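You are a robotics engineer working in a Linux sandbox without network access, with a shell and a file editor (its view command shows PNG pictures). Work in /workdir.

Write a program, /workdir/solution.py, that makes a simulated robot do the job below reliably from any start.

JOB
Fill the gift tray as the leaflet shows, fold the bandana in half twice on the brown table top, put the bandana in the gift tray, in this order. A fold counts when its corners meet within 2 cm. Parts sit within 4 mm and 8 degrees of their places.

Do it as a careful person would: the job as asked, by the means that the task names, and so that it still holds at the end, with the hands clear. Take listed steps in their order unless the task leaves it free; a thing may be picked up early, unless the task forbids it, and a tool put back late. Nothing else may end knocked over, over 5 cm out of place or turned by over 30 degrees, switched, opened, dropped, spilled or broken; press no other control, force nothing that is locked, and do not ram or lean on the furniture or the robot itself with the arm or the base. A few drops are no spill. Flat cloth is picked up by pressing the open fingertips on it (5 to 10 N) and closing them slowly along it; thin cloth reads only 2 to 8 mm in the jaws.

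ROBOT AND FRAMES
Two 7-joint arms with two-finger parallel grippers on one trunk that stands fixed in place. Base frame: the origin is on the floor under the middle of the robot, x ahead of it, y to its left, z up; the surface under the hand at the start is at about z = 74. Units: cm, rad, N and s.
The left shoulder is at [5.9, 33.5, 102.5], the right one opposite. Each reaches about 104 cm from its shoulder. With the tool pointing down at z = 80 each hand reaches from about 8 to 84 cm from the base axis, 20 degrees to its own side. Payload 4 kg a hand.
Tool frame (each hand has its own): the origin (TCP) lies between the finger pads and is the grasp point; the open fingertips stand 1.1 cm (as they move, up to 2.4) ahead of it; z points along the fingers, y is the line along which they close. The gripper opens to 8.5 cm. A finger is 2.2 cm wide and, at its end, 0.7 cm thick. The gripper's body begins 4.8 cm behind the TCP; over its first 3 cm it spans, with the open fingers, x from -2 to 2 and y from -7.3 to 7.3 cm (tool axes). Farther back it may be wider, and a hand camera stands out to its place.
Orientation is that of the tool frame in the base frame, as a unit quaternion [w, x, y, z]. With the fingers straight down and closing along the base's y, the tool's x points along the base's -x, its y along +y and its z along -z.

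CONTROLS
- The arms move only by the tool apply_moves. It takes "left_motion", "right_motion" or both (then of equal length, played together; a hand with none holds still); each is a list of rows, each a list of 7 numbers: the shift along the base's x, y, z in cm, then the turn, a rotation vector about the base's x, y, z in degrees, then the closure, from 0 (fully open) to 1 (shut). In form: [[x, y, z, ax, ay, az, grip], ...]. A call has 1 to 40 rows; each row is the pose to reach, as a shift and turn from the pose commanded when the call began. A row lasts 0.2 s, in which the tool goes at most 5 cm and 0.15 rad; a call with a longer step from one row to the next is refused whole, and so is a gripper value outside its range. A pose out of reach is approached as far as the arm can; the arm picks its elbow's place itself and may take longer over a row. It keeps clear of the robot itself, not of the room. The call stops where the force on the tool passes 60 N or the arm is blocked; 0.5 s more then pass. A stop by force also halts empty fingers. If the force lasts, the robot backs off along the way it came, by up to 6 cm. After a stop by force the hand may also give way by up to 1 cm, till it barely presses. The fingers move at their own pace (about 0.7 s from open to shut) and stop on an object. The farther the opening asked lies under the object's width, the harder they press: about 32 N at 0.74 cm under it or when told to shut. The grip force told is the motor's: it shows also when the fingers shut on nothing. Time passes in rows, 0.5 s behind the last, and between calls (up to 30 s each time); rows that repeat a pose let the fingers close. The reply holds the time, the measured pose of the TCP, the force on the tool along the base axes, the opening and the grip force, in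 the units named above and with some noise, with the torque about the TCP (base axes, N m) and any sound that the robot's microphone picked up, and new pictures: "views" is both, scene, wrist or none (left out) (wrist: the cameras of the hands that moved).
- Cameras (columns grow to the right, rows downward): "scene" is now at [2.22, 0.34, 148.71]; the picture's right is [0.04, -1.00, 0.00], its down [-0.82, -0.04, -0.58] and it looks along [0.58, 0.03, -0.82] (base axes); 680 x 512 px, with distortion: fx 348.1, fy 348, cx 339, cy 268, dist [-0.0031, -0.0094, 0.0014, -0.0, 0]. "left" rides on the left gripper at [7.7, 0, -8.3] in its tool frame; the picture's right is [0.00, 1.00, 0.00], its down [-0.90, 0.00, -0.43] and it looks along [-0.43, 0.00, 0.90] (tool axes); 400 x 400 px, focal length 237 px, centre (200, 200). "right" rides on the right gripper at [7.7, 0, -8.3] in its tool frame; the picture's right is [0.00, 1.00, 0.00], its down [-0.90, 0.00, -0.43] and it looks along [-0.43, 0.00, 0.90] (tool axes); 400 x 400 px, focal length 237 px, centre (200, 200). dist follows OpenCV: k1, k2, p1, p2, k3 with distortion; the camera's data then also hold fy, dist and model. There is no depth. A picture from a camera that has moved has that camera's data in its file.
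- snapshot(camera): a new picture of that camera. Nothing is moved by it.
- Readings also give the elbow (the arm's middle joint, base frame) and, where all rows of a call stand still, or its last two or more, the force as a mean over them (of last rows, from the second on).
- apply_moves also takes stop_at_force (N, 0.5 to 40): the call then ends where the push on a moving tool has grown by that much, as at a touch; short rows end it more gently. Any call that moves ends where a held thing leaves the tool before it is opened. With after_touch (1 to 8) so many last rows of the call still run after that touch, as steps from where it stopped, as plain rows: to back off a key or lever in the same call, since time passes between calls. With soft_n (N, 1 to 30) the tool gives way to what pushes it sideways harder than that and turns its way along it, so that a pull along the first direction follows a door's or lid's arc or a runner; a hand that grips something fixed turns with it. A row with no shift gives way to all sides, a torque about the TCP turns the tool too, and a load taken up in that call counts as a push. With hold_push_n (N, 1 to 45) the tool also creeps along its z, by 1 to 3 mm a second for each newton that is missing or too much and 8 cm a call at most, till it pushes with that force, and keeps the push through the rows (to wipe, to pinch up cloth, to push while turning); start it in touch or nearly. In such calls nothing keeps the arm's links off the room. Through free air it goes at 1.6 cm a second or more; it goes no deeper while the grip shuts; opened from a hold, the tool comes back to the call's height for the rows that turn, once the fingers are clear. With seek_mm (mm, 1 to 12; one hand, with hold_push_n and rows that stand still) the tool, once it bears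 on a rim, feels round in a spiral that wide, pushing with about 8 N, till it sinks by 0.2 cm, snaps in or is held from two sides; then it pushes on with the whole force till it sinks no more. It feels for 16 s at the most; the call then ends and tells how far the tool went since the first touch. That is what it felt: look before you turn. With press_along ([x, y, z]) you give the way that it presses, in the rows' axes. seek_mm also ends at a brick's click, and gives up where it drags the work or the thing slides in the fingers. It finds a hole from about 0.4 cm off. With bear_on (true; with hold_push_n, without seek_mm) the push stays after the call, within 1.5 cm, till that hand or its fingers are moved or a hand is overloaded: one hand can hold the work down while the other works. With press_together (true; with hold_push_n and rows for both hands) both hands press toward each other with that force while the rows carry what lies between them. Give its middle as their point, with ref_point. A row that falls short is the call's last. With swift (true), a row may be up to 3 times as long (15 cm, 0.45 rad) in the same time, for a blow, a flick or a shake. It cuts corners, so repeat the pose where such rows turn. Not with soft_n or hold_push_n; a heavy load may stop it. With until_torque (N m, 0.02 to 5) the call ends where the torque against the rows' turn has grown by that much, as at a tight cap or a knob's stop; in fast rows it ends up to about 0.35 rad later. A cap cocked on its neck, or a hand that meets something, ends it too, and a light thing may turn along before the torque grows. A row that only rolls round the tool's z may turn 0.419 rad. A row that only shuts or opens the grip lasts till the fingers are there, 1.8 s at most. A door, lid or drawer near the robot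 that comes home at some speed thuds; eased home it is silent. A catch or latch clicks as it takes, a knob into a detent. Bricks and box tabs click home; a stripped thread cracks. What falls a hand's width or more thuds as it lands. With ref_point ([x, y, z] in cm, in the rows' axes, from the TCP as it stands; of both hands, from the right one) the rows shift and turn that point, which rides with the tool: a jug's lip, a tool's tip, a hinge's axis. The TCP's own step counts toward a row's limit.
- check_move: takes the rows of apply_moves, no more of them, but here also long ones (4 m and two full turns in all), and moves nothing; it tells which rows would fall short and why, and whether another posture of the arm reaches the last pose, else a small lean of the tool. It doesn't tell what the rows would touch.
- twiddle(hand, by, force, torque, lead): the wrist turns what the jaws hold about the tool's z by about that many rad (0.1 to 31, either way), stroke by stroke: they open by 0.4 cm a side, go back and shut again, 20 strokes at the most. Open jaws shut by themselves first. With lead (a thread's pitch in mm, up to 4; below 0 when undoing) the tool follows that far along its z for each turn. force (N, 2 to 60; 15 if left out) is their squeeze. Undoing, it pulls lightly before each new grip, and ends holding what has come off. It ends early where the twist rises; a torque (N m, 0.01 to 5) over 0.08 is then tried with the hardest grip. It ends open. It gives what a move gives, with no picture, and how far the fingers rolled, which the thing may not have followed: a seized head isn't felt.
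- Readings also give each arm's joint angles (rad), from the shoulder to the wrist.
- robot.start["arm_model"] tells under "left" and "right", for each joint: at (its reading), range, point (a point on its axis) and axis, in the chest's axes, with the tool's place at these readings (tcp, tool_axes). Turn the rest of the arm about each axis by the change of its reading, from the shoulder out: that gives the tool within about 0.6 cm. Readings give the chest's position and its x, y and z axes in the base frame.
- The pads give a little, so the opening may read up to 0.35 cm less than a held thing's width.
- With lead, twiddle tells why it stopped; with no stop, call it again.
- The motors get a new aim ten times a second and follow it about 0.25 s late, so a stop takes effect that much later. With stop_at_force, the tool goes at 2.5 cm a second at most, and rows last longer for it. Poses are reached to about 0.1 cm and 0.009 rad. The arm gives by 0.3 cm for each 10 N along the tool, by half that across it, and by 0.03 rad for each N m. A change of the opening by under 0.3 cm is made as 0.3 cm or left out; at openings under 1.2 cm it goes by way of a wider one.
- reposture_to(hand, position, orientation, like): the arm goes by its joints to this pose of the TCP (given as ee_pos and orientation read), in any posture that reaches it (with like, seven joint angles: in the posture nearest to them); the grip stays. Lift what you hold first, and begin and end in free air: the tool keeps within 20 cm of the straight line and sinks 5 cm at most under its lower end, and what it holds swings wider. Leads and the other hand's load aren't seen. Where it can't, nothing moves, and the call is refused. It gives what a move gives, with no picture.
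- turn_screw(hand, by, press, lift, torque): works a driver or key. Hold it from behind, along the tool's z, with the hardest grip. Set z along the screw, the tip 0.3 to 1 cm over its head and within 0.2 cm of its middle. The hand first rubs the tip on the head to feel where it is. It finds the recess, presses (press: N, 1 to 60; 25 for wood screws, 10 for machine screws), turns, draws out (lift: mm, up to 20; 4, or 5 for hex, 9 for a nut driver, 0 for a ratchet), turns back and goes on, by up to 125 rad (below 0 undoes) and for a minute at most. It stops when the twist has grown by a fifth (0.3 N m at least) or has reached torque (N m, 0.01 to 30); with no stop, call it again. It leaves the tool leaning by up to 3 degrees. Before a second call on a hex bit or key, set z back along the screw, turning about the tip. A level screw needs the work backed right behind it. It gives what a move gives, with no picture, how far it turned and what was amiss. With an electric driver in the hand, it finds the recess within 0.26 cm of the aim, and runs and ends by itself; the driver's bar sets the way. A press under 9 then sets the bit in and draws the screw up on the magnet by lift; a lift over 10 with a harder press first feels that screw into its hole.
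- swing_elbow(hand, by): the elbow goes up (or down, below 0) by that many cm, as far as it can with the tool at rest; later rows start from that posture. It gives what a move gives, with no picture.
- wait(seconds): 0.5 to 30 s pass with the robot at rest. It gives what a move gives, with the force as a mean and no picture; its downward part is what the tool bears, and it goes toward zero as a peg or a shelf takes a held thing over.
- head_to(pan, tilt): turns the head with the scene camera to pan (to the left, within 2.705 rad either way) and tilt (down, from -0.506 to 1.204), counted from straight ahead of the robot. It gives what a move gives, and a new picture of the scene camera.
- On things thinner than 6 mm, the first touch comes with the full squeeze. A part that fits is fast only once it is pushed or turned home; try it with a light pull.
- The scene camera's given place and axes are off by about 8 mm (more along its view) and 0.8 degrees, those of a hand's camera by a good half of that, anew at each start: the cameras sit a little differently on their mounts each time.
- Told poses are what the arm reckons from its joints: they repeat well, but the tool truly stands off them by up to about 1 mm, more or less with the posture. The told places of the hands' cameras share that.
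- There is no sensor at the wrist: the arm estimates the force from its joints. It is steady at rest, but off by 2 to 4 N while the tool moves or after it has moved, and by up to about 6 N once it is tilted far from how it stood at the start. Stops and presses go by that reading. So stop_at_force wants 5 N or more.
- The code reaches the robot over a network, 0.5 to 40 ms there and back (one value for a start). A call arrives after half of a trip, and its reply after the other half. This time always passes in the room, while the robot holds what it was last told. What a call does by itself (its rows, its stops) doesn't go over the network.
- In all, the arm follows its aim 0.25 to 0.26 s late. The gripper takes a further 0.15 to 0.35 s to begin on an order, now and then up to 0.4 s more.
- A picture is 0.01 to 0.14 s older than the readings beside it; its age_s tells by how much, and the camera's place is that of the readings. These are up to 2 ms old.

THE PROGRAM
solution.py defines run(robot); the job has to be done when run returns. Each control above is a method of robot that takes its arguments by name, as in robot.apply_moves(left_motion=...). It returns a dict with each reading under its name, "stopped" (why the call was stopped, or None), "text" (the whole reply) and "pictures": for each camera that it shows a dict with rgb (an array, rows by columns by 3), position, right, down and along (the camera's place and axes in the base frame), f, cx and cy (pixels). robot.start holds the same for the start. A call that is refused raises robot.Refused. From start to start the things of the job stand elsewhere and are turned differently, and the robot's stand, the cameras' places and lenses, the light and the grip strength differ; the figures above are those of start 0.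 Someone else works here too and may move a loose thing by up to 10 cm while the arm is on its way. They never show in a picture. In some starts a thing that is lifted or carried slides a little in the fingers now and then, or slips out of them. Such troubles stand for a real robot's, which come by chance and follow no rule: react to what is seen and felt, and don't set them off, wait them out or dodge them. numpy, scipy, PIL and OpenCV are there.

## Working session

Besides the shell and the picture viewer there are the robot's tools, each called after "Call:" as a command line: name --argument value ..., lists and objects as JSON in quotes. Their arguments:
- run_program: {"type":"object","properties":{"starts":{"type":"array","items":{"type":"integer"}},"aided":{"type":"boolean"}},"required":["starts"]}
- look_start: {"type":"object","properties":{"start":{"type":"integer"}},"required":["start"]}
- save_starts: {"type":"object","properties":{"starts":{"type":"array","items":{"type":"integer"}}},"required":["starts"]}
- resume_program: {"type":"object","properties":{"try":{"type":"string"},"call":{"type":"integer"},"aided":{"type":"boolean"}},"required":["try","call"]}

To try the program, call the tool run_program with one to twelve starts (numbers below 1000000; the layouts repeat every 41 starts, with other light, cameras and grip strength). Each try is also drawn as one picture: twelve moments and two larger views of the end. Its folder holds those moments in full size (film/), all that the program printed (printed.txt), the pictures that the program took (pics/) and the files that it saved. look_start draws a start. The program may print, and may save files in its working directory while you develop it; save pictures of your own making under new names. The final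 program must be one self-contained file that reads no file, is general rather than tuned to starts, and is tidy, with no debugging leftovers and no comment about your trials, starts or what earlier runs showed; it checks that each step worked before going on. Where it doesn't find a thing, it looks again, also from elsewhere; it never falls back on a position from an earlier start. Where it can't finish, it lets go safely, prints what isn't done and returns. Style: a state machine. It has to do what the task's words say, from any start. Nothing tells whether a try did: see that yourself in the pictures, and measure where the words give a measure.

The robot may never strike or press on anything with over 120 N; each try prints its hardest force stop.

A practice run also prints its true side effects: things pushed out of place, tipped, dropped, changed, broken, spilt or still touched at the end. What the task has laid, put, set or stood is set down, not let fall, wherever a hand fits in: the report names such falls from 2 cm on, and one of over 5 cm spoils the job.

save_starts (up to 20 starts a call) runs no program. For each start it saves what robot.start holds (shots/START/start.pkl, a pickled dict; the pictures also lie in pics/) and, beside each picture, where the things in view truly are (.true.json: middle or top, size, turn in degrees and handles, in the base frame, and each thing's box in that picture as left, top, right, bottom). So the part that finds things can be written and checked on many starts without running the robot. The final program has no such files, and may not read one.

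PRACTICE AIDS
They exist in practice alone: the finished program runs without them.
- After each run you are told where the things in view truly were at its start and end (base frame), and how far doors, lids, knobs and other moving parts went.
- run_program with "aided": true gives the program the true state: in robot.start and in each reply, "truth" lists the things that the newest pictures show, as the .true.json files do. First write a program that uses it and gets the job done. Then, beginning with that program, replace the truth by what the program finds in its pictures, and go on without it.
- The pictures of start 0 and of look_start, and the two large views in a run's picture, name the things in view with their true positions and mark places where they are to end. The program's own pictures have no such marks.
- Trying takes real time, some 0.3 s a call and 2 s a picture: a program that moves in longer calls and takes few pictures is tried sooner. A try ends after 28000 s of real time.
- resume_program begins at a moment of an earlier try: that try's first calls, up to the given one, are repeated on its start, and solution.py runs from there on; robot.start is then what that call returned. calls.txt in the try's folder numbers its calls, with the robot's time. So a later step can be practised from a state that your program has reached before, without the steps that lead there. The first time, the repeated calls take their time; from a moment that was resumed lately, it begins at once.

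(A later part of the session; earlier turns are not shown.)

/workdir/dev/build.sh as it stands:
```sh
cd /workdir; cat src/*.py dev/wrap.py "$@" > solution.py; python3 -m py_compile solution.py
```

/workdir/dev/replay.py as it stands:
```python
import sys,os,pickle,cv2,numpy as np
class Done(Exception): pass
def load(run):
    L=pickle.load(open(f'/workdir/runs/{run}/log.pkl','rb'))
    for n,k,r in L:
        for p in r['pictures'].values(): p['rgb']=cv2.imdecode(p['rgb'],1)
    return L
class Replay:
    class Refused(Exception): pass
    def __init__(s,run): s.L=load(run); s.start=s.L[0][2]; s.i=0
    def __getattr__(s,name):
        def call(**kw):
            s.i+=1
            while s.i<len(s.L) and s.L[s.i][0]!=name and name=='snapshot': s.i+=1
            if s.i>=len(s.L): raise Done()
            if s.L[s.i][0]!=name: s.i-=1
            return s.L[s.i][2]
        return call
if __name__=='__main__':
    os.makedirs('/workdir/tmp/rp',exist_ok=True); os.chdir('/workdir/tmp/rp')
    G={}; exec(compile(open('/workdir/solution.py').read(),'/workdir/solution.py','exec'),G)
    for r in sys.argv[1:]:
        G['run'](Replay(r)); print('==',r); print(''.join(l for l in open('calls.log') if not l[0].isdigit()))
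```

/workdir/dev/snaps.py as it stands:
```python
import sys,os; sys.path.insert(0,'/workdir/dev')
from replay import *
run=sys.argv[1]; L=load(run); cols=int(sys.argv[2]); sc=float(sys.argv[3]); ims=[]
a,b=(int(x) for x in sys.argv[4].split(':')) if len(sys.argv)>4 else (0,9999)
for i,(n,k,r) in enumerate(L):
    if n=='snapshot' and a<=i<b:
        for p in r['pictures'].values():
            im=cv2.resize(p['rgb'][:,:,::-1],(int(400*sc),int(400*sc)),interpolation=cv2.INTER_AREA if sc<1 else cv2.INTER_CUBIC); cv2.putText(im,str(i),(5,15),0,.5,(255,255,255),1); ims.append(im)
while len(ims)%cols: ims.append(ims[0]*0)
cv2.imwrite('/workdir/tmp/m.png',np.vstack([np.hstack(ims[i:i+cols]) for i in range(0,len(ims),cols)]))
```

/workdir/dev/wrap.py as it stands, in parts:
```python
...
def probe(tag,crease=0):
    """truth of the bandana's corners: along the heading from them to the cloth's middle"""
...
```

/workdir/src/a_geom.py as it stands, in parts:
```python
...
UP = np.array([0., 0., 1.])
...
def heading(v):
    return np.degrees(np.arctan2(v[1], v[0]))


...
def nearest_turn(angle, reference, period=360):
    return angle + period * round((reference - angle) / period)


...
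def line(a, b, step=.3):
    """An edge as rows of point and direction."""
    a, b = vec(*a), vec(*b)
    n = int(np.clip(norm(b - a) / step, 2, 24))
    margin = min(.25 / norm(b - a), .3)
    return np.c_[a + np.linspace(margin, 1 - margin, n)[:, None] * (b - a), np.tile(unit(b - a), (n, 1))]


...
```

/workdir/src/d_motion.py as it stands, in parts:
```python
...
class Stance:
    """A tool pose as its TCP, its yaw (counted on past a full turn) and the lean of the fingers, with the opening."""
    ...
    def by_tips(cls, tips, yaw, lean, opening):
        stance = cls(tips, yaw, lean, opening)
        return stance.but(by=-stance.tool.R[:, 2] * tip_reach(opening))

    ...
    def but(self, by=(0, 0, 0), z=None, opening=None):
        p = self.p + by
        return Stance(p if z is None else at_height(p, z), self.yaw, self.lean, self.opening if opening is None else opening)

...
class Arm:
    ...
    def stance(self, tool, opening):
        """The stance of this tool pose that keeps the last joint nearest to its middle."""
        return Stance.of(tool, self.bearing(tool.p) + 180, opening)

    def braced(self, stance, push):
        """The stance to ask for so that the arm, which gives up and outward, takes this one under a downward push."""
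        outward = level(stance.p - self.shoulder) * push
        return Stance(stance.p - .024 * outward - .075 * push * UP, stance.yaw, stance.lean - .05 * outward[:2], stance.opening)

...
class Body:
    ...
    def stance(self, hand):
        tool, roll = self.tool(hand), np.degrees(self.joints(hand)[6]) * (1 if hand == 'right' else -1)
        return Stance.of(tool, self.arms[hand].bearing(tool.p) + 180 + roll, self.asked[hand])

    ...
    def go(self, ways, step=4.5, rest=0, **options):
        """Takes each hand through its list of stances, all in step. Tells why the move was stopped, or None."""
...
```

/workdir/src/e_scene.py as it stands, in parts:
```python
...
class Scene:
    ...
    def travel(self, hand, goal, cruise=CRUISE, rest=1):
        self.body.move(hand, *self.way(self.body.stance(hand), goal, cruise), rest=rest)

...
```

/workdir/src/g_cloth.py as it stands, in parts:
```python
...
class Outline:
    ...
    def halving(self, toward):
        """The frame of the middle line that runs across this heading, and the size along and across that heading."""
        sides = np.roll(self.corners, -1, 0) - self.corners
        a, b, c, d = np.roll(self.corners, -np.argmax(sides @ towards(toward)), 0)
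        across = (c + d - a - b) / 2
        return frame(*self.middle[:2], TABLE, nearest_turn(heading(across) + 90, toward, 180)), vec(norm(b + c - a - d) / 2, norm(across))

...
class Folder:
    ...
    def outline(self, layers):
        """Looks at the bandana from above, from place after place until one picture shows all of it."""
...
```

```bash
cd /workdir; grep -v '^!' runs/083_start3/calls.log | cut -c1-220 | grep -v snaps; python3 dev/snaps.py 083_start3 5 .9
```

```text
1 apply t441.7 r5  r[21] [51.52 11.05 93.68] F[0.2, 0.6, 0.4] w2.39 g0.1 q[ 1.4 -1.5 -2.8] 
  outline False 275 [45.53  5.09 62.76  4.75 63.1  21.7  45.87 22.04]
3 apply t443.0 r8  r[3] [51.21 10.34 98.61] F[-2.3, 1.5, 0.5] w2.39 g0.0 q[ 1.5 -1.6 -2.8] 
  outline True 274 [46.07  5.26 62.73  5.01 62.61 21.49 46.28 21.77]
5 check t0.0 r9  
  check right hand would fall short: row 6, 7, 8, 9, 10 (row 6: joint 7 at its end (1 is at the shoulder); short by 2.7 cm and 0.017 rad; another posture of the arm reaches the last pose)
6 check t0.0 r10  
  check right hand would fall short: row 6, 7, 8, 9, 10, 11, 12 (row 6: joint 7 at its end (1 is at the shoulder); short by 2.7 cm and 0.017 rad; another posture of the arm reaches the last pose)
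7 check t0.0 r11  
  check right hand would fall short: row 6, 7, 8, 9, 10 (row 6: joint 7 at its end (1 is at the shoulder); short by 2.7 cm and 0.017 rad; another posture of the arm reaches the last pose)
8 check t0.0 r11  
  check right hand would fall short: row 6, 7, 8, 9, 10 (row 6: joint 7 at its end (1 is at the shoulder); short by 2.7 cm and 0.017 rad; another posture of the arm reaches the last pose)
9 check t0.0 r12  
  check right hand would fall short: row 7, 8, 9, 10 (row 7: joint 7 at its end (1 is at the shoulder); short by 4.1 cm and 0.0 rad; another posture of the arm reaches the last pose)
10 check t0.0 r13  
  check right hand would fall short: row 7, 8, 9, 10, 11, 12 (row 7: joint 7 at its end (1 is at the shoulder); short by 4.1 cm and 0.0 rad; another posture of the arm reaches the last pose)
11 check t0.0 r13  
  check every row is in reach
12 apply t449.4 r18  r[23] [54.3  10.15 80.87] F[0.4, 0.0, 0.3] w6.81 g0.0 q[ 0.8 -1.1  0.1] 
  unmoved 3047 0.9029951349549795 0.060998496
14 apply t450.7 r20  r[3] [54.35  7.12 76.85] F[-0.7, 0.9, 1.6] w6.81 g0.1 q[ 1.  -1.2 -0.2] 
16 apply t454.1 r41  r[14] [54.37  9.75 76.89] F[-0.6, -0.6, -0.1] w0.47 g37.9 q[ 0.8 -1.1  0.2] 
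18 apply t455.5 r52  r[4] [54.37 10.51 80.06] F[0.1, -1.5, 0.1] w0.47 g38.3 q[ 0.8 -1.1  0.1] 
  low [0.47]
19 apply t464.1 r109  r[40] [ 58.77 -31.96  96.93] F[-1.4, 2.6, 1.3] w0.47 g37.6 q[ 1.5 -1.1 -0.9] 
20 apply t468.9 r138  r[21] [ 62.62 -66.97  96.7 ] F[-0.6, 2.4, 0.3] w0.47 g37.8 q[ 1.5 -1.3 -1.7] 
22 apply t474.1 r163  r[23] [ 55.72 -50.71  77.78] F[0.2, -0.3, 1.5] w0.47 g38.1 q[ 1.3 -1.1 -1.6] 
24 apply t475.4 r169  r[1] [ 55.75 -50.67  78.04] F[-0.3, 1.3, -0.8] w2.55 g0.0 q[ 1.3 -1.2 -1.6] 
25 apply t477.2 r172  r[6] [ 54.75 -48.69  90.03] F[0.4, 0.1, -0.1] w2.55 g0.1 q[ 1.4 -1.5 -1.7] 
27 apply t478.4 r174  r[3] [ 57.06 -53.96  93.85] F[-1.4, 2.2, -0.1] w2.55 g0.1 q[ 1.4 -1.6 -1.7] 
  outline False 257 [ 45.95 -49.86  52.64 -65.17  68.56 -58.21  61.86 -42.9 ]
29 apply t479.6 r176  r[3] [ 57.3  -54.07  99.04] F[-1.2, 2.1, -0.7] w2.55 g0.0 q[ 1.4 -1.7 -1.8] 
  outline True 254 [ 46.21 -49.86  53.23 -64.73  68.38 -58.25  61.43 -44.01]
```

View /workdir/tmp/m.png

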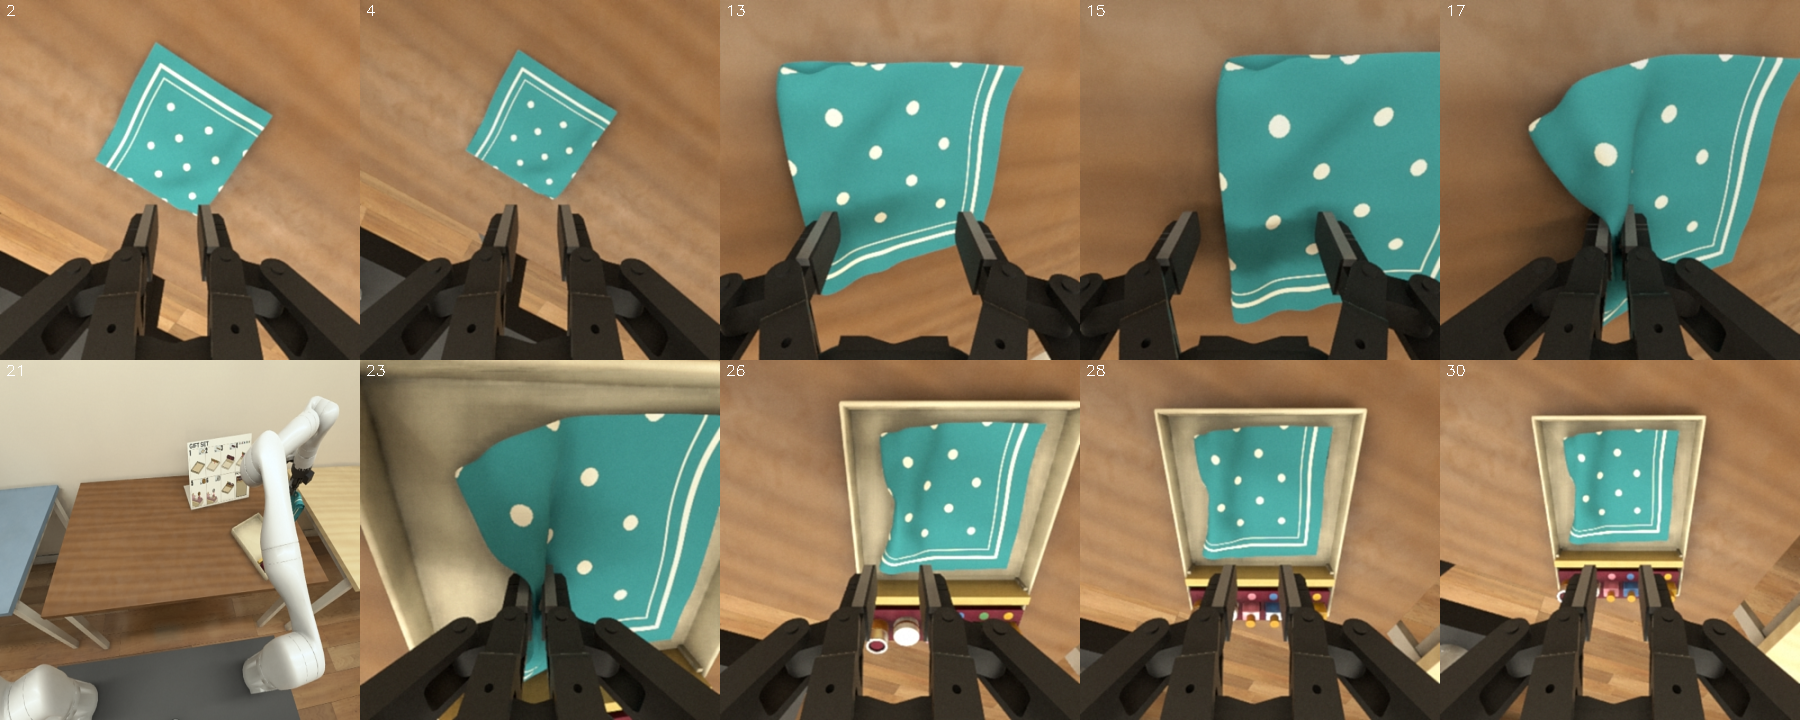

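```bash
cd /workdir; cat src/f_parts.py
```

```text
# ---------------------------------------------------------------- handling the parts

PAD_DEPTH = .9                                      # a part is held this far behind the fingertips
EASY_REACH = 68.                                    # from the shoulder, with the fingers straight down
SLACK, RELEASE = 1.6, 1.1                           # how much wider than a part the fingers open to take and to leave it


class Seat:
    """Where a part belongs: its host, its pose there, how deep it goes in and how far above the floor it is let go."""

    def __init__(self, host, pose, depth, early=0.):
        self.host, self.pose, self.depth, self.early = host, pose, depth, early


SEATS = {
    'divider': Seat('tray', frame(0, SLOT_Y, TRAY_WALL), TRAY_HEIGHT - TRAY_WALL),
    'insert': Seat('tray', frame(0, INSERT_Y, TRAY_WALL), TRAY_HEIGHT - TRAY_WALL, early=1.1),   # no finger fits beside it
    **{name: Seat('insert', frame(x, 0, INSERT_TOP - POCKET_DEPTH), POCKET_DEPTH) for name, x in POCKET_X.items()},
    'pot': Seat('insert', frame(WELL_X, 0, INSERT_TOP - WELL_DEPTH), WELL_DEPTH),
    'gold ring': Seat('insert', frame(PEG_X, 0, INSERT_TOP), PEG_TOP - INSERT_TOP),
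    'silver ring': Seat('insert', frame(PEG_X, 0, INSERT_TOP + RING_HEIGHT), PEG_TOP - INSERT_TOP - RING_HEIGHT)}



def lead_in(name, attempt):
    """The poses by which a part passes the rim of its seat, from where its foot is level with that rim."""
    if name == 'divider':
        # One end, then the other, sweeps across its slot as it sinks; the first end is kept against its wall.
        end, poses = vec(-10.45, 0, 0), []
        for t in np.linspace(0, 1, 37):
            poses.append(Frame((.2, .22 * np.sin(6 * np.pi * t), .25 - .7 * t), turn((0, -3, 0))))
        for t in np.linspace(0, 1, 37):
            poses.append(Frame((-.2 - .2 * t, 0, -.45 - .1 * t), turn((0, 2.2 * (t - 1), .7 * np.sin(6 * np.pi * t)))))
        return [Frame(end) @ pose @ Frame(-end) for pose in poses]
    if name == 'insert':
        # Its outer edge dips in first and is laid against the wall, which leaves the other one clear of the ribs.
        edge = vec(0, 2.8, 0)
        return [Frame(edge + (0, y, z), turn((roll, 0, 0))) @ Frame(-edge)
                for y, z, roll in ((-.15, 1, -6), (-.15, -.3, -6), (.35, -.35, -6), (.45, -.8, 0))]
    aside = towards(135 * attempt) * min(.04 * attempt, .16)
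    return [Frame(aside + z * UP) for z in (.4, -.5)]


# Where a part may be gripped: the point between the pads, the line they close along, the width, and a cost.
ALONG, ACROSS = vec(1, 0, 0), vec(0, 1, 0)
GRIPS = {
    'divider': [((x, 0, z), ACROSS, 1.2, cost + z - 1.9) for x, cost in ((-2.2, 0), (-4.5, 1), (2.5, 2.5), (5, 3.5)) for z in (1.9, 2.6)],
    'insert': [((x, 0, z), side * ACROSS, 5.6, abs(x) / 3 + 3.65 - z) for x in (0, 2, -2, 4, -4) for z in (3.65, 2.5) for side in (1, -1)],
    **dict.fromkeys(POCKET_X, [((0, 0, 2.85), ACROSS, 1.6, 0), ((0, 0, 3.15), ACROSS, 1.6, .5),
                               ((0, 0, 2), ACROSS, 1.6, 1), ((0, 0, 2.4), ALONG, 2.4, 1.5)]),
    'pot': [((0, 0, 2.75), ACROSS, 3.2, 0), ((0, 0, 3.05), ACROSS, 3.2, .7), ((0, 0, 1.9), ACROSS, 3.2, 1)],
    **dict.fromkeys(('gold ring', 'silver ring'), [((0, 0, 1.15), ACROSS, 2.6, 0), ((0, 0, 1.45), ACROSS, 2.6, .8),
                                                   ((0, 0, 1.7), ACROSS, 2.6, 2)])}


AS_TAKEN, SLID = ((.2, .06, .04), (.4, .5, .5)), ((.04, .06, .5), (.4, 2, .5))   # how a part may sit in the fingers


class Plan:
    """How a part is taken and where it goes: the tool in the part's frame at either end, and the spin of the part."""

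    def __init__(self, thing, width, hold, taking, spin, goal):
        self.thing, self.width, self.hold, self.taking, self.spin, self.goal = thing, width, hold, taking, spin, goal
        self.final = False                          # whether the goal is the part's seat
        self.squeeze = 0 if thing.name == 'divider' else width - .35    # the others are held gently: the insert would crush
        self.opening = min(width + SLACK + angle_between(hold.R[:, 1], taking.R[:, 1]) / 25, WIDE_OPEN)


class Planner:
    """Chooses how the right hand grips a thing so that it can both take it and leave it."""

    def __init__(self, body, scene):
        self.body, self.scene, self.arm = body, scene, body.arms['right']

    def strain(self, tool):
        """How awkward a tool pose is for the arm."""
        lean, span = angle_between(tool.R[:, 2], -UP), max(self.arm.span(tool), self.arm.span(tool.shifted(7 * UP)))
        if lean > 52 or span > ARM_SPAN[1] or self.arm.span(tool) < ARM_SPAN[0]:
            return np.inf
        twist = (heading(-tool.R[:, 0]) - self.arm.bearing(tool.p)) % 360 - 180
        return (lean / 18) ** 2 + (twist / 140) ** 4 + max(span - 68, 0) / 3

    def crowding(self, thing, pose, tool, openings):
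        """How near the hand comes to the table and to other things as it goes in and out."""
        fingers, rest = (np.vstack(group) for group in zip(*map(hand_points, openings)))
        points = tool(np.vstack([fingers, rest]))
        swept = np.vstack([points, points + 2 * UP, points + 4.5 * UP, points - 2.5 * tool.R[:, 2], points - 5 * tool.R[:, 2]])
        room = min(self.scene.clearance(swept, thing), thing.distance(tool(rest), pose).min())
        return np.inf if min(room, points[:, 2].min() - TABLE) < .12 else .25 / room

    def holds(self, thing):
        """The ways to hold a thing: cost, the tool in the thing's frame, and the width between the pads."""
        upright = self.scene.placed[thing].R[2, 2] > .8
        for (point, closing, width, cost), back in itertools.product(GRIPS[thing.name], (0,) if upright else (0, .5, 1)):
            for angle in (0, 10, -10, 20, -20, 30, -30, 45, -45, 60, -60, 90, -90, 120, -120, 135, -135, 180):
                fingers = turn(closing * angle) @ -UP
                axes = np.c_[np.cross(closing, fingers), closing, fingers]
                yield cost + back, Frame(point + fingers * (PAD_DEPTH - back - tip_reach(width)), axes), width
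        if thing.name == 'insert':
            # At the end of the arm's reach the fingers lean across it: one lies on its upper edge, the other's tip on its side.
            for x, side, skew in itertools.product((0, 3, -3), (1, -1), (10, -10, 18, -18)):
                axes = turn((skew, 0, 0)) @ frame(yaw=90 - 90 * side).R @ FINGERS_DOWN
                down = PAD_DEPTH + 5.6 * np.sin(np.radians(abs(skew)))
                tips = vec(x, -2.8 * np.sign(skew), INSERT_TOP - down)
                width = 5.6 * np.cos(np.radians(skew)) + down * np.sin(np.radians(abs(skew)))
                yield 2 + abs(x) / 3, Frame(tips + axes @ (0, side * np.sign(skew) * width / 2, -tip_reach(width)), axes), width

    def takings(self, thing, hold, width):
        """The tool poses that lead to a hold, with their costs: the narrow divider squares itself to leaning fingers."""
        pivot = Frame((0, 0, tip_reach(width) - PAD_DEPTH))
        return [(hold @ pivot.turned((skew, 0, 0)) @ pivot.inv, 2 * bool(skew) + abs(skew) / 8)
                for skew in ((0, 12, -12, 22, -22, 32, -32) if thing.name == 'divider' else (0,))]

    def devise(self, thing, goals):
        """The easiest plan that takes a part to one of the goals (pose, cost); None if there is none."""
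        pose, queue, order = self.scene.placed[thing], [], itertools.count()
        for cost, hold, width in self.holds(thing):
            picks = sorted(((c + self.strain(pose @ frame(yaw=spin) @ taking), spin, taking) for spin in thing.spins
                            for taking, c in self.takings(thing, hold, width)), key=lambda entry: entry[0])
            if picks[0][0] < np.inf:
                places = sorted(((c + 1.5 * self.strain(goal @ hold), goal) for goal, c in goals), key=lambda entry: entry[0])
                heapq.heappush(queue, (cost + picks[0][0] + places[0][0], next(order), (cost, hold, width, picks, places)))
        tried = 0
        while queue and queue[0][0] < np.inf and tried < 60:
            total, _, entry = heapq.heappop(queue)
            if isinstance(entry, Plan):
                tried += 1
                if self.body.can_go('right', self.way_of(entry)):
                    print('  plan', thing.name, round(total, 1), entry.hold.p, 'lean', *[s.lean for s in self.stances(entry)], 'yaw', *[round(s.yaw) for s in self.stances(entry)])  #D
                    return entry
                continue
            cost, hold, width, picks, places = entry
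            places = [(c + self.crowding(thing, goal, goal @ hold, (width, width + RELEASE)), goal) for c, goal in places[:16] if c < np.inf]
            for c, spin, taking in picks[:16] if min(c for c, _ in places) < np.inf else []:
                plans = [(d, Plan(thing, width, hold, taking, spin, goal)) for d, goal in places if c + d < np.inf]
                if plans:
                    c += self.crowding(thing, pose, pose @ frame(yaw=spin) @ taking, (width, plans[0][1].opening))
                for d, plan in plans:
                    take, leave = self.stances(plan)
                    heapq.heappush(queue, (cost + c + d + abs(take.yaw - leave.yaw) / 400, next(order), plan))
        return None

    def stances(self, plan):
        taken = self.scene.placed[plan.thing] @ frame(yaw=plan.spin)
        return self.arm.stance(taken @ plan.taking, plan.opening), self.arm.stance(plan.goal @ plan.hold, plan.squeeze)

    def way_of(self, plan):
        take, leave = self.stances(plan)
        before = take.but(by=-7 * take.tool.R[:, 2])
        return self.scene.way(self.body.stance('right'), before) + [take] + self.scene.way(take, leave)

    def seat_goals(self, thing):
        seat = SEATS[thing.name]
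        pose = (self.scene.placed[self.scene.things[seat.host]] @ seat.pose).shifted(seat.early * UP)
        return [(pose @ frame(yaw=spin), 0) for spin in thing.spins]

    def free_goals(self, thing, rest=Frame()):
        """Free places in easy reach, on the table or in the tray, where a part may stand to be gripped anew."""
        scene, goals = self.scene, []
        spots = np.vstack([scene.table_spots, scene.placed[scene.tray]((0, BED_Y, 0))])
        for spot, z in zip(spots, scene.floor(spots)):
            cost = (norm((spot - self.arm.shoulder)[:2]) - 52) ** 2 / 80
            for yaw in range(0, 360, 30) if cost < 3 and scene.clearance(at_height(spot, TABLE + 2)[None], thing) > 2.9 else ():
                pose = frame(spot[0], spot[1], z, yaw) @ rest
                points = pose(thing.points[::3])
                room = scene.clearance(at_level(points, TABLE + 2.5), thing)
                if room > 1.5 and scene.on_bare_table(points):
                    goals.append((pose, cost + 6 / room))
        return sorted(goals, key=lambda goal: goal[1])[:72]


class Handler(Planner):
    """Picks and places rigid things with the right hand."""

    def __init__(self, body, scene):
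        super().__init__(body, scene)
        self.plan = self.grip = None                # grip: the held part in the tool frame

    def take(self, plan):
        """Looks at the part once more from close by, and grips and lifts it. False if it has to be planned anew."""
        body, scene, thing = self.body, self.scene, plan.thing
        take, expected = self.stances(plan)[0], scene.placed[thing]
        scene.travel('right', take.but(by=-7 * take.tool.R[:, 2]))
        scene.update(body.view('right'), thing)
        pose = scene.placed.get(thing)
        if pose is None or norm(pose.p - expected.p) > .7 or norm(turn_of(pose.R @ expected.R.T)) > 8:
            return False
        pose = pose @ frame(yaw=plan.spin)
        take = Stance.of(pose @ plan.taking, take.yaw, take.opening)
        body.move('right', take.but(by=-4 * take.tool.R[:, 2]))
        body.go({'right': [take]}, step=.5, rest=1, stop_at_force=7)
        tool = body.tool('right')
        if norm(tool.p - take.p) < .45:
            body.grip('right', plan.squeeze)
        print('  take', tool.p - take.p, 'width', body.width('right'), body.reading['right_grasp_force'])  #D
        if not body.holds('right') or abs(body.width('right') - plan.width + .1) > .35:
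            self.let_go(plan.opening, -take.tool.R[:, 2])
            return False
        squared = tool @ plan.taking.inv @ plan.hold
        self.plan, self.grip = plan, Frame(squared.inv(pose.p) * (1, 0, 1) + plan.hold.inv.p * ACROSS, plan.hold.R.T)
        del scene.placed[thing]
        body.move('right', body.stance('right').but(by=1.5 * UP), step=.75)
        return True

    def let_go(self, opening, away=UP):
        self.body.grip('right', opening)
        self.grip, stance = None, self.body.stance('right')
        self.body.move('right', stance.but(by=2.5 * away), stance.but(by=7 * away), step=2, rest=1)

    def inspect(self, view):
        """Measures how the part sits in the fingers: as it was, or slid down or swung about the pads since."""
        thing, tool, pose = self.plan.thing, view.tool, view.tool @ self.grip
        if not self.body.holds('right'):
            raise Trouble(f'the {thing.name} has slipped from the fingers')
        axes = np.c_[np.cross(tool.R[:, 1], UP), tool.R[:, 1], UP]

        def fitted(start, play):
            placed = {**self.scene.placed, thing: start}
            shifts, turns = play[0], np.multiply(play[1], (1, .05 if thing.name == 'divider' else 1, 1))
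            return (*fit([view], placed, {thing: (start, freedom(shifts, turns, axes))})[thing], placed[thing])

        best = fitted(pose, AS_TAKEN)
        if best[1] < .7 or norm(best[2].p - pose.p) > .2:
            pads = tool @ Frame((0, 0, tip_reach(self.plan.width) - PAD_DEPTH))
            starts = [((pads @ Frame(R=turn((0, swing, 0))) @ pads.inv @ pose).shifted(-drop * UP), abs(swing) + 10 * drop)
                      for swing in (0, 7, -7, 16, -16, 28, -28) for drop in (0, .45, .9)]
            fits = [(fitted(start, SLID), change) for start, change in starts]
            slid = max(fits, key=lambda entry: entry[0][0] * (1 - entry[1] / 150))[0]
            print('  slid?', best[:2], slid[:2])  #D
            best = slid if slid[0] > .9 * best[0] else best
        grip = self.grip  #D
        if best[1] > .55:
            self.grip = tool.inv @ best[2]
        print('  held', best[0], round(best[1], 2), self.grip.p - grip.p, turn_of(self.grip.R @ grip.R.T))  #D

    def measure(self, host):
        """Fits the held part and its host in the same picture, so that the camera's errors drop out."""
        scene, view = self.scene, self.body.view('right')
        self.inspect(view)
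        placed = {**scene.placed, self.plan.thing: view.tool @ self.grip}
        agreeing, share = fit([view], placed, {host: (placed[host], freedom((.3, .3, .05), (.1, .1, 2)))})[host]
        print('  host', agreeing, round(share, 2), placed[host].p - scene.placed[host].p, turn_of(placed[host].R @ scene.placed[host].R.T))  #D
        if agreeing >= 20 and share > .65:
            scene.put(host, placed[host])
        return share > .5

    def stance_for(self, pose):
        """The stance that has the held part at this pose."""
        return Stance.of(pose @ self.grip.inv, self.arm.stance(self.plan.goal @ self.plan.hold, 0).yaw, self.plan.squeeze)

    def touch_down(self, pose, force=6):
        """Lowers the held part on a pose until it bears. Tells how far above that pose it then is."""
        goal = self.stance_for(pose)
        self.body.go({'right': [goal.but(by=-.5 * UP)]}, step=.25, stop_at_force=force)
        return self.body.tool('right').p[2] - goal.p[2]

    def felt(self, short):
        """Takes note that the held part hangs lower than was thought."""
        self.grip = self.grip.shifted(self.body.tool('right').R.T @ (-short * UP))

    def can_leave(self, goal):
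        tool, width = goal @ self.grip.inv, self.plan.width
        return self.strain(tool) + self.crowding(self.plan.thing, goal, tool, (width, width + RELEASE)) < np.inf

    def set_down(self):
        """Stands the held part on a free place."""
        scene, plan, thing = self.scene, self.plan, self.plan.thing
        self.body.move('right', self.body.stance('right').but(z=CRUISE), rest=1)
        self.inspect(self.body.view('right'))
        goals = sorted(self.free_goals(thing), key=lambda goal: goal[1] + self.strain(goal[0] @ self.grip.inv))
        for plan.goal in [plan.goal] * (not plan.final) + [goal for goal, _ in goals]:
            above = self.stance_for(plan.goal.shifted(2.5 * UP))
            if self.can_leave(plan.goal) and self.body.can_go('right', scene.way(self.body.stance('right'), above)):
                scene.travel('right', above)
                short = self.touch_down(plan.goal)
                print('! set down', thing.name, plan.goal.p, round(short, 2))  #D
                scene.placed[thing] = plan.goal
                return self.let_go(min(plan.width + SLACK, WIDE_OPEN))
        raise Trouble(f'there is no place to set the {thing.name} down')

    def level_divider(self, spin):
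        """Presses the divider on the tray's end wall, which swings it level in the fingers and tells how low it hangs."""
        wall = self.scene.placed[self.scene.tray] @ frame(0, (TRAY_SIZE[1] - TRAY_WALL) / 2, TRAY_HEIGHT) @ spin
        self.grip = Frame(self.grip.p, self.plan.hold.R.T)
        self.scene.travel('right', self.stance_for(wall.shifted(4 * UP)))
        short = self.touch_down(wall.shifted(-.5 * UP), 9) - .5
        print('  level', round(short, 2))  #D
        self.felt(short + .05)

    def seat(self):
        """Carries the held part to its seat and sets it in. False if it is still held, and needs another grip."""
        body, scene, plan = self.body, self.scene, self.plan
        thing, seat = plan.thing, SEATS[plan.thing.name]
        host = scene.things[seat.host]
        spin, small = Frame(R=(scene.placed[host] @ seat.pose).R.T @ plan.goal.R), host is scene.insert

        def from_rim(pose):
            return (scene.placed[host] @ seat.pose).shifted(seat.depth * UP) @ spin @ pose

        for attempt in range(7 if small else 3):
            if thing.name == 'divider':
                if not attempt:
                    scene.travel('right', self.stance_for(from_rim(frame(z=10))))
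                    self.measure(host)
                self.level_divider(spin)
            if not (attempt and small):
                scene.travel('right', self.stance_for(from_rim(frame(z=4 if small else 10))))
                if not self.measure(host):
                    raise Trouble(f'the {host.name} is not where it was')
            body.move('right', self.stance_for(from_rim(frame(z=1.5 if small else 2.5))), step=2, rest=1)
            if small:
                self.measure(host)
            if not self.can_leave(from_rim(frame(z=seat.early - seat.depth))):
                print('! cannot leave', thing.name)  #D
                return False
            way = [self.stance_for(from_rim(pose)) for pose in lead_in(thing.name, attempt)]
            aside = (way[-1].p - self.stance_for(from_rim(Frame())).p) * (1, 1, 0)
            bottom = from_rim(frame(z=seat.early - seat.depth)).shifted(aside)
            if body.go({'right': way[:1]}, step=.4, rest=1, stop_at_force=6) or \
                    body.go({'right': way[1:]}, step=.15, stop_at_force=6 if small else 14):
                short = body.tool('right').p[2] - self.stance_for(bottom).p[2]
            else:
                short = self.touch_down(bottom.shifted(.5 * bool(seat.early) * UP)) + .5 * bool(seat.early)
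                if .3 < short < .8:
                    short = self.touch_down(bottom.shifted(.5 * UP), 9) + .5
            print('  seat', thing.name, round(short, 2), body.reading['right_force'])  #D
            if short < .7:
                if not small:
                    scene.put(host, scene.placed[host].shifted(.7 * aside))
                scene.placed[thing], scene.hosts[thing] = scene.placed[host] @ seat.pose @ spin, host
                self.let_go(plan.width + RELEASE)
                return True
            print('! rim', thing.name, attempt, round(short, 2))  #D
            if small and short > seat.depth - .1:
                self.felt(short - seat.depth + .05)
            body.move('right', self.stance_for(from_rim(frame(z=1.5 if small else 4))), step=1)
        return False

    # ---- the tray

    def tray_shift(self):
        """The shortest free shift of the tray that brings all its places into easy reach; None if they are."""
        scene, pose = self.scene, self.scene.placed[self.scene.tray]
        places = pose([(POCKET_X['yellow'], INSERT_Y, 0), (PEG_X, INSERT_Y, 0)])
        outline = pose(scene.tray.edges[:, :3])

        def excess(shift):
            return norm((places + shift - self.arm.shoulder)[:, :2], axis=1).max() - EASY_REACH

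        shifts = [length * towards(angle) for length in range(1, 17) for angle in range(100, 261, 10)]
        for shift in sorted(shifts, key=lambda s: norm(s) + 4 * max(excess(s), 0)) if excess(0) > 1.5 else ():
            if min(scene.clearance(outline + t * shift, scene.tray) for t in (.25, .5, .75, 1)) > min(2.5, scene.clearance(outline, scene.tray) - .1):
                return shift
        return None

    def slide_tray(self, shift):
        """Takes the tray by a wall and slides it over the table."""
        body, scene, pose = self.body, self.scene, self.scene.placed[self.scene.tray]
        half, options = (np.array(TRAY_SIZE) - TRAY_WALL) / 2, []
        grips = [((side * half[0], y), 90) for side in (-1, 1) for y in (-10, -5, 0)]
        grips += [((x, side * half[1]), 0) for side in (-1, 1) for x in (-6, 0, 6)]
        for (point, yaw), flip in itertools.product(grips, (0, 180)):
            tool = pose @ Frame((*point, 1.3 + tip_reach(0)), frame(yaw=yaw + flip).R @ FINGERS_DOWN)
            lever = abs(np.cross(tool.p - pose.p, unit(shift))[2])
            cost = self.strain(tool) + self.strain(tool.shifted(shift)) + self.crowding(scene.tray, pose, tool, (2.4,)) + lever / 4
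            options.append((cost, self.arm.stance(tool, 2.4)))
        for cost, stance in sorted(options, key=lambda option: option[0]):
            before = stance.but(by=7 * UP)
            if cost < np.inf and body.can_go('right', scene.way(body.stance('right'), before) + [stance, stance.but(by=shift)]):
                scene.travel('right', before)
                if not scene.confirm(scene.tray, body.view('right')):
                    raise Trouble('the tray is not where it was')
                body.move('right', stance.but(by=3 * UP))
                if not body.go({'right': [stance]}, step=.5, stop_at_force=7):
                    body.grip('right', 0)
                    body.go({'right': [stance.but(by=shift, opening=0)]}, step=.8, rest=1)
                    scene.put(scene.tray, scene.placed[scene.tray].shifted((body.tool('right').p - stance.p) * (1, 1, 0)))
                self.let_go(2.4)
                return
        raise Trouble('the tray cannot be gripped')
```

```bash
cd /workdir; sed -n 150,320p src/c_vision.py
```

```text
        """For each pose its score, and the share of its visible area that shows its colours."""
        sums = np.zeros((2, 3, len(p)))
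        for view, evidence in zip(self.views, self.maps):
            eye = view.eye
            spin, shift = (eye.R.T @ R).astype(np.float32), eye.inv(p).astype(np.float32)
            for k, (points, areas, colour) in enumerate(self.skins):
                q = spin @ points.T.astype(np.float32) + shift[:, :, None]
                depth = np.maximum(q[:, 2], 2)
                area = np.maximum(-((spin @ areas.T.astype(np.float32)) * q).sum(1), 0) / depth ** 3 * view.f[0] ** 2
                u, v = (np.clip(q[:, i] / depth * view.f[i] + view.centre[i] + 1.5, 0, view.size[i] + 1).astype(int) for i in (0, 1))
                found = evidence[colour, v, u]
                sums[k] += (area * found).sum(1), (area * (found > 0)).sum(1), (area * (found != 0)).sum(1)
        (score, coloured, seen), (_, coloured_wide, seen_wide) = sums
        spill = np.clip((coloured_wide - coloured) / np.maximum(seen_wide - seen, .15 * seen + 1), 0, 1)
        return score + .3 * coloured - 1.2 * spill * coloured, coloured / (seen + 10)

    def spots(self, z, rng):
        """Places at the level z within the blobs of the thing's colour; those in a blob of about its size count most."""
        spots, chances = [], []
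        for view, evidence in zip(self.views, self.maps):
            _, labels, blobs, centres = cv2.connectedComponentsWithStats((evidence[0, 1:-1, 1:-1] > 0).astype(np.uint8))
            v, u = np.nonzero(labels)
            inward = rng.uniform(size=(len(u), 1)) ** .3
            spots.append(view.ground(np.c_[u, v] * (1 - inward) + centres[labels[v, u]] * inward, z))
            area = blobs[labels[v, u], cv2.CC_STAT_AREA] * (norm(spots[-1] - view.eye.p, axis=1) / view.f[0]) ** 2
            ratio = area / (4 * self.thing.looks[0].half[0] * self.thing.looks[0].half[1])
            chances.append(np.minimum(3 * ratio, 1) / np.maximum(ratio / 3, 1) ** 2)
        return np.vstack(spots), np.concatenate(chances)

    def search(self, allowed, floor=lambda spots: TABLE, rests=None, rng=np.random.default_rng(0)):
        """The best pose whose place passes the test allowed, with its score and share; None if nothing shows."""
        best = None
        for rest in rests or self.thing.rests[:1]:
            middle = rest(self.thing.looks[0].mid)
            spots, chances = self.spots(TABLE + middle[2], rng)
            chances = chances * allowed(spots)
            if not chances.any():
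                continue
            count = int(np.clip(np.count_nonzero(chances), 400, 2500))
            tries = np.c_[spots[rng.choice(len(spots), count, p=chances / chances.sum()), :2], rng.uniform(0, 360, count)]
            tries[:, :2] -= (Rotation.from_euler('z', tries[:, 2:], degrees=True).apply(middle))[:, :2]
            for spread in (2., 1.4, 1., .7, .5, .3, .2, .12, .07):
                R = Rotation.from_euler('z', tries[:, 2:], degrees=True).as_matrix()
                p = np.c_[tries[:, :2], np.zeros(len(tries)) + floor(tries[:, :2])] + R @ rest.p
                score, share = self.rate(R @ rest.R, p)
                order = np.argsort(-np.where(allowed(p), score, -np.inf))[:int(4 + 25 * spread)]
                top = (score[order[0]], share[order[0]], Frame(p[order[0]], R[order[0]] @ rest.R))
                scatter = spread * self.thing.grain * vec(1, 1, 50 / self.thing.radius)
                tries = np.vstack([tries[order], np.repeat(tries[order], 8, 0) + rng.normal(size=(8 * len(order), 3)) * scatter])
            if best is None or top[0] > best[0]:
                best = top
        return best


class Match:
    """The edges of a picture that lie nearest to the visible edges of a thing, within about sigma pixels."""

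    def __init__(self, view, thing, placed, sigma):
        self.view, self.thing, pose = view, thing, placed[thing]
        edges = thing.edges[view.sees(pose(thing.edges[:, :3]), placed, thing)]
        self.points, self.count, self.agreeing = edges[:, :3], len(edges), 0
        if not len(edges):
            return
        pixels = view.project(pose(self.points))
        along = view.project(pose(self.points + .05 * edges[:, 3:])) - pixels
        self.normals = along[:, ::-1] * (1, -1) / np.maximum(norm(along, axis=1, keepdims=True), 1e-9)
        steps = np.arange(-3 * sigma - 1, 3 * sigma + 1.01, .5)
        profile = view.sample(pixels[:, None] + self.normals[:, None] * steps[:, None])
        slope, steps = norm(profile[:, 2:] - profile[:, :-2], axis=2), steps[1:-1]
        peak = np.pad((slope[:, 1:-1] >= slope[:, 2:]) & (slope[:, 1:-1] >= slope[:, :-2]), ((0, 0), (1, 1)))
        k = np.clip((peak * np.minimum(slope, 30) * np.exp(-.5 * (steps / sigma) ** 2)).argmax(1), 1, len(steps) - 2)
        rows = np.arange(len(k))
        before, top, after = slope[rows, k - 1], slope[rows, k], slope[rows, k + 1]
        offset = steps[k] + .25 * (before - after) / np.minimum(before - 2 * top + after, -1e-6) * peak[rows, k]
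        self.pixels = pixels + self.normals * offset[:, None]
        self.weights = np.clip((top - 3) / 12, 0, 1) * peak[rows, k]
        self.agreeing = int(((self.weights > .2) & (np.abs(offset) < 1.3)).sum())

    def linear(self, pose):
        """The misses in pixels, and how they change with the thing's pose and with the camera's mount."""
        eye, points = self.view.eye, pose(self.points)
        q = eye.inv(points)
        across = self.normals * self.view.f / q[:, 2:]
        a = np.c_[across, -(across * q[:, :2]).sum(1) / q[:, 2]]
        world = a @ eye.R.T
        miss = ((self.view.project(points) - self.pixels) * self.normals).sum(1)
        return miss, np.c_[world, np.radians(np.cross(points - pose.p, world))], -np.c_[a, np.radians(np.cross(q, a))]


def freedom(shifts, turns, axes=np.eye(3)):
    """How far a pose may be off along and about the given axes (cm, degrees), as the weights of a prior."""
    return np.kron(np.eye(2), axes) @ np.diag(1 / np.r_[shifts, turns] ** 2) @ np.kron(np.eye(2), axes.T)


ON_THE_TABLE = freedom((3, 3, .02), (.02, .02, 30))


def solve(matches, placed, priors, sigma, camera=None):
    """Moves the things in priors (thing: expected pose and freedom), and the camera's mount, onto the matches."""
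    slot = {thing: np.arange(6) + 6 * k + 6 for k, thing in enumerate(priors)}
    for _ in range(3):
        H, g = np.zeros((6 + 6 * len(slot),) * 2), np.zeros(6 + 6 * len(slot))
        H[:6, :6] = np.eye(6) * (3 if camera else 1e12)
        g[:6] = 3 * camera.mount if camera else 0
        for thing, (expected, weight) in priors.items():
            H[np.ix_(slot[thing], slot[thing])] = weight
            g[slot[thing]] = weight @ np.r_[placed[thing].p - expected.p, turn_of(placed[thing].R @ expected.R.T)]
        for match in matches:
            if match.count:
                miss, by_pose, by_mount = match.linear(placed[match.thing])
                J, index = np.c_[by_mount, by_pose], np.r_[:6, slot[match.thing]]
                weight = match.weights / (1 + (miss / (.6 * sigma)) ** 2) ** 2
                H[np.ix_(index, index)] += J.T @ (weight[:, None] * J)
                g[index] += J.T @ (weight * miss)
        step = -np.linalg.solve(H, g)
        for thing, index in slot.items():
            placed[thing] = placed[thing].shifted(step[index[:3]]).turned(step[index[3:]])
        if camera:
            camera.mount = camera.mount + step[:6]


def fit(views, placed, priors, camera=None, sigmas=(4, 3, 2, 1.4, 1)):
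    """Fits the things in priors to the pictures' edges. Tells for each how many edge points agree, and their share."""
    for sigma in sigmas:
        matches = [Match(view, thing, placed, sigma) for view in views for thing in priors]
        solve(matches, placed, priors, sigma, camera)
    result = {}
    for thing in priors:
        agreeing, count = np.sum([(m.agreeing, m.count) for m in matches if m.thing is thing], 0)
        result[thing] = agreeing, agreeing / max(count, 1)
    return result


def find_leaflet(view, others):
    """The leaflet's pose by its foot: a pale line as long as itself, with bare table before it and beside it."""
    x, y = np.meshgrid(np.arange(30, 130, .5), np.arange(-100, 60, .5), indexing='ij')
    pixels, known = view.project(np.stack([x, y, 0 * x + TABLE], -1)), ~view.cover(others) & ~view.cloth()
    contrast = view.sample(pixels, (known * (view.colour['pale'] * 1. - view.colour['brown'])).astype(np.float32)) * view.inside(pixels)
    offsets, best = np.stack(np.meshgrid(*[np.arange(-30, 30.1, .5)] * 2, 0, indexing='ij'), -1)[:, :, 0], (.55, None)
    for yaw in range(-130, -49, 2):
        along, behind, _ = np.moveaxis(frame(yaw=yaw).inv(offsets), -1, 0)
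        face, front = (np.abs(along) < 20.5) & (behind > 0) & (behind < 1.5), (np.abs(along) < 21) & (behind < 0) & (behind > -1.5)
        beside = (np.abs(along) > 22) & (np.abs(along) < 27) & (behind > 0) & (behind < 1.5)
        score = cv2.filter2D(contrast, -1, .4 * face / face.sum() - .3 * front / front.sum() - .3 * beside / beside.sum())
        k = np.unravel_index(score.argmax(), score.shape)
        if score[k] > best[0]:
            best = score[k], frame(x[k], y[k], TABLE, yaw) @ Frame(R=turn((-27, 0, 0)))
    print('  leaflet', best[0], best[1] and (best[1].p, heading(best[1].R[:, 0])))  #D
    return best[1]


def rib_signs(views, placed, tray):
    """How much more the tray's walls show ribs where its pose expects them than at the other end."""
    signs = []
    for end in (1, -1):
        total = 1e-6
        for view, side in itertools.product(views, (-1, 1)):
            grid = np.stack(np.meshgrid(side * np.linspace(10.1, 10.4, 4), end * (SLOT_Y + np.arange(-2, 2.01, .1)), (2.4, 2.95),
                                        indexing='ij'), -1)
            points = placed[tray](grid.transpose(0, 2, 1, 3).reshape(8, -1, 3))
            if view.sees(points[-1], {t: pose for t, pose in placed.items() if t is not tray}).all():
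                light = np.log(view.sample(view.project(points)).mean(2) + 4).reshape(4, 2, -1).mean(0)
                total += np.abs(light - ndimage.gaussian_filter1d(light, 6, mode='nearest'))[:, 6:-6].mean()
        signs.append(total)
    return signs[0] / signs[1]
```

```bash
cd /workdir; tail -2 runs/083_start3/calls.txt; cat >> dev/e_cloth.py <<'EOF'
def pat(inward,side=0,push=2,w=2.5,run=0):
    o=F.outline(4); line,(size,width)=o.halving(F.leading); arm=body.arms['right']
    p=line((size/2-inward,side,.9)); Y=nearest_turn(heading(line.R[:,0]),body.stance('right').yaw,90); s=Stance.by_tips(p,Y,(0,0),w)
    scene.travel('right',s.but(by=5*UP)); v=line.R[:,0]*run
    body.go({'right':[arm.braced(s,push),arm.braced(s,push).but(by=v),s.but(by=v+5*UP)]},step=1); probe('pat',F.leading)
EOF
sh dev/build.sh dev/e_cloth.py; echo "state(3); at((57,-54),113); pat(2); pat(5); pat(3.5,w=8); pat(4,run=1.5); F.outline(4)" > tmp/queue.txt
```

```text
269 479.6 s apply_moves
270 479.7 s snapshot
```

Call:
resume_program --try "083_start3" --call 270 --aided true

```text
start 3: the program ran to its end; ended at 511 s after 28 calls; force stops 0; side effects: none; picture: runs/084_start3/film.png
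truly, at the start (base frame, cm): gift tray middle [53.8, -55.0, 75.5], turned 113.0 degrees; divider bar middle [66.0, -17.8, 75.8], turned -89.0 degrees; velvet insert middle [73.2, -14.7, 77.3], turned 86.0 degrees; yellow miniature middle [43.3, -34.6, 76.5], turned -137.0 degrees; green miniature middle [50.1, -20.1, 76.5], turned -103.0 degrees; blue miniature middle [50.8, -27.3, 76.5], turned -113.0 degrees; pink miniature middle [54.1, -16.8, 76.5], turned 137.0 degrees; hand cream pot middle [56.7, -23.3, 75.6], turned 67.0 degrees; gold scarf ring middle [56.0, -31.5, 74.7], turned -102.0 degrees; silver scarf ring middle [60.9, -17.7, 74.7], turned 17.0 degrees; bandana middle [53.4, 17.0, 74.2], its own corners [[33.7, 28.6, 74.2], [41.2, -2.3, 74.1], [73.1, 4.5, 74.3], [65.8, 36.7, 74.1]], 94% lying open; brown table top top [70.5, -13.0, 74.0], turned -90.0 degrees; gift tray top [57.3, -53.5, 74.4], turned 113.0 degrees
truly, at the end (base frame, cm): gift tray middle [53.5, -55.5, 75.5], turned 113.0 degrees; divider bar middle [47.3, -58.1, 76.2], turned -67.0 degrees; velvet insert middle [43.5, -59.6, 77.7], turned 113.0 degrees; yellow miniature middle [46.6, -67.2, 79.1], turned 113.0 degrees; blue miniature middle [44.3, -61.5, 79.1], turned 113.0 degrees; pink miniature middle [43.1, -58.5, 79.1], turned 113.0 degrees; gold scarf ring middle [40.3, -51.9, 78.9], turned -102.0 degrees; silver scarf ring middle [40.3, -52.0, 80.4], turned 15.0 degrees; bandana middle [56.7, -52.8, 74.9], its own corners [[53.1, -63.4, 74.7], [52.8, -63.4, 74.6], [52.3, -63.2, 74.5], [52.6, -63.4, 75.0]], 25% lying open; brown table top top [70.5, -13.0, 74.0], turned -90.0 degrees; gift tray top [57.0, -54.0, 74.4], turned 113.0 degrees; leaflet middle [91.6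, -37.5, 87.3], turned -82.0 degrees
ok
! job state(3); at((57,-54),113); pat(2); pat(5); pat(3.5,w=8); pat(4,run=1.5); F.outline(4)
! pat 0.9 al 0.2 0.1 -0.4 0.0 sd 0.4 -0.0 -0.3 -0.1 top 77.5
! pat 0.9 al 0.2 0.1 -0.4 0.0 sd 0.4 -0.0 -0.3 -0.1 top 77.5
! pat 0.9 al 0.2 0.1 -0.4 0.1 sd 0.4 0.0 -0.2 -0.1 top 77.5
! pat 0.8 al 0.2 0.1 -0.3 0.0 sd 0.3 0.1 -0.3 -0.1 top 77.5
```

```bash
cd /workdir; python3 -c "
import cv2,numpy as np,glob
fs=sorted(glob.glob('runs/084_start3/pics/*right.png')); print(fs); print(sorted(glob.glob('runs/084_start3/film/*')))
ims=[cv2.resize(cv2.imread(f),(500,500),interpolation=cv2.INTER_CUBIC) for f in (fs[-3],fs[-2],fs[-1])]
cv2.imwrite('tmp/m.png',np.hstack(ims))"
```

```text
['runs/084_start3/pics/317_right.png', 'runs/084_start3/pics/319_right.png', 'runs/084_start3/pics/321_right.png', 'runs/084_start3/pics/324_right.png', 'runs/084_start3/pics/327_right.png', 'runs/084_start3/pics/329_right.png', 'runs/084_start3/pics/332_right.png', 'runs/084_start3/pics/334_right.png', 'runs/084_start3/pics/336_right.png', 'runs/084_start3/pics/339_right.png', 'runs/084_start3/pics/341_right.png', 'runs/084_start3/pics/344_right.png', 'runs/084_start3/pics/346_right.png']
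['runs/084_start3/film/00_436s.png', 'runs/084_start3/film/01_436s.png', 'runs/084_start3/film/02_464s.png', 'runs/084_start3/film/03_464s.png', 'runs/084_start3/film/04_464s.png', 'runs/084_start3/film/05_464s.png', 'runs/084_start3/film/06_489s.png', 'runs/084_start3/film/07_489s.png', 'runs/084_start3/film/08_489s.png', 'runs/084_start3/film/09_489s.png', 'runs/084_start3/film/10_511s.png', 'runs/084_start3/film/11_511s.png']
```

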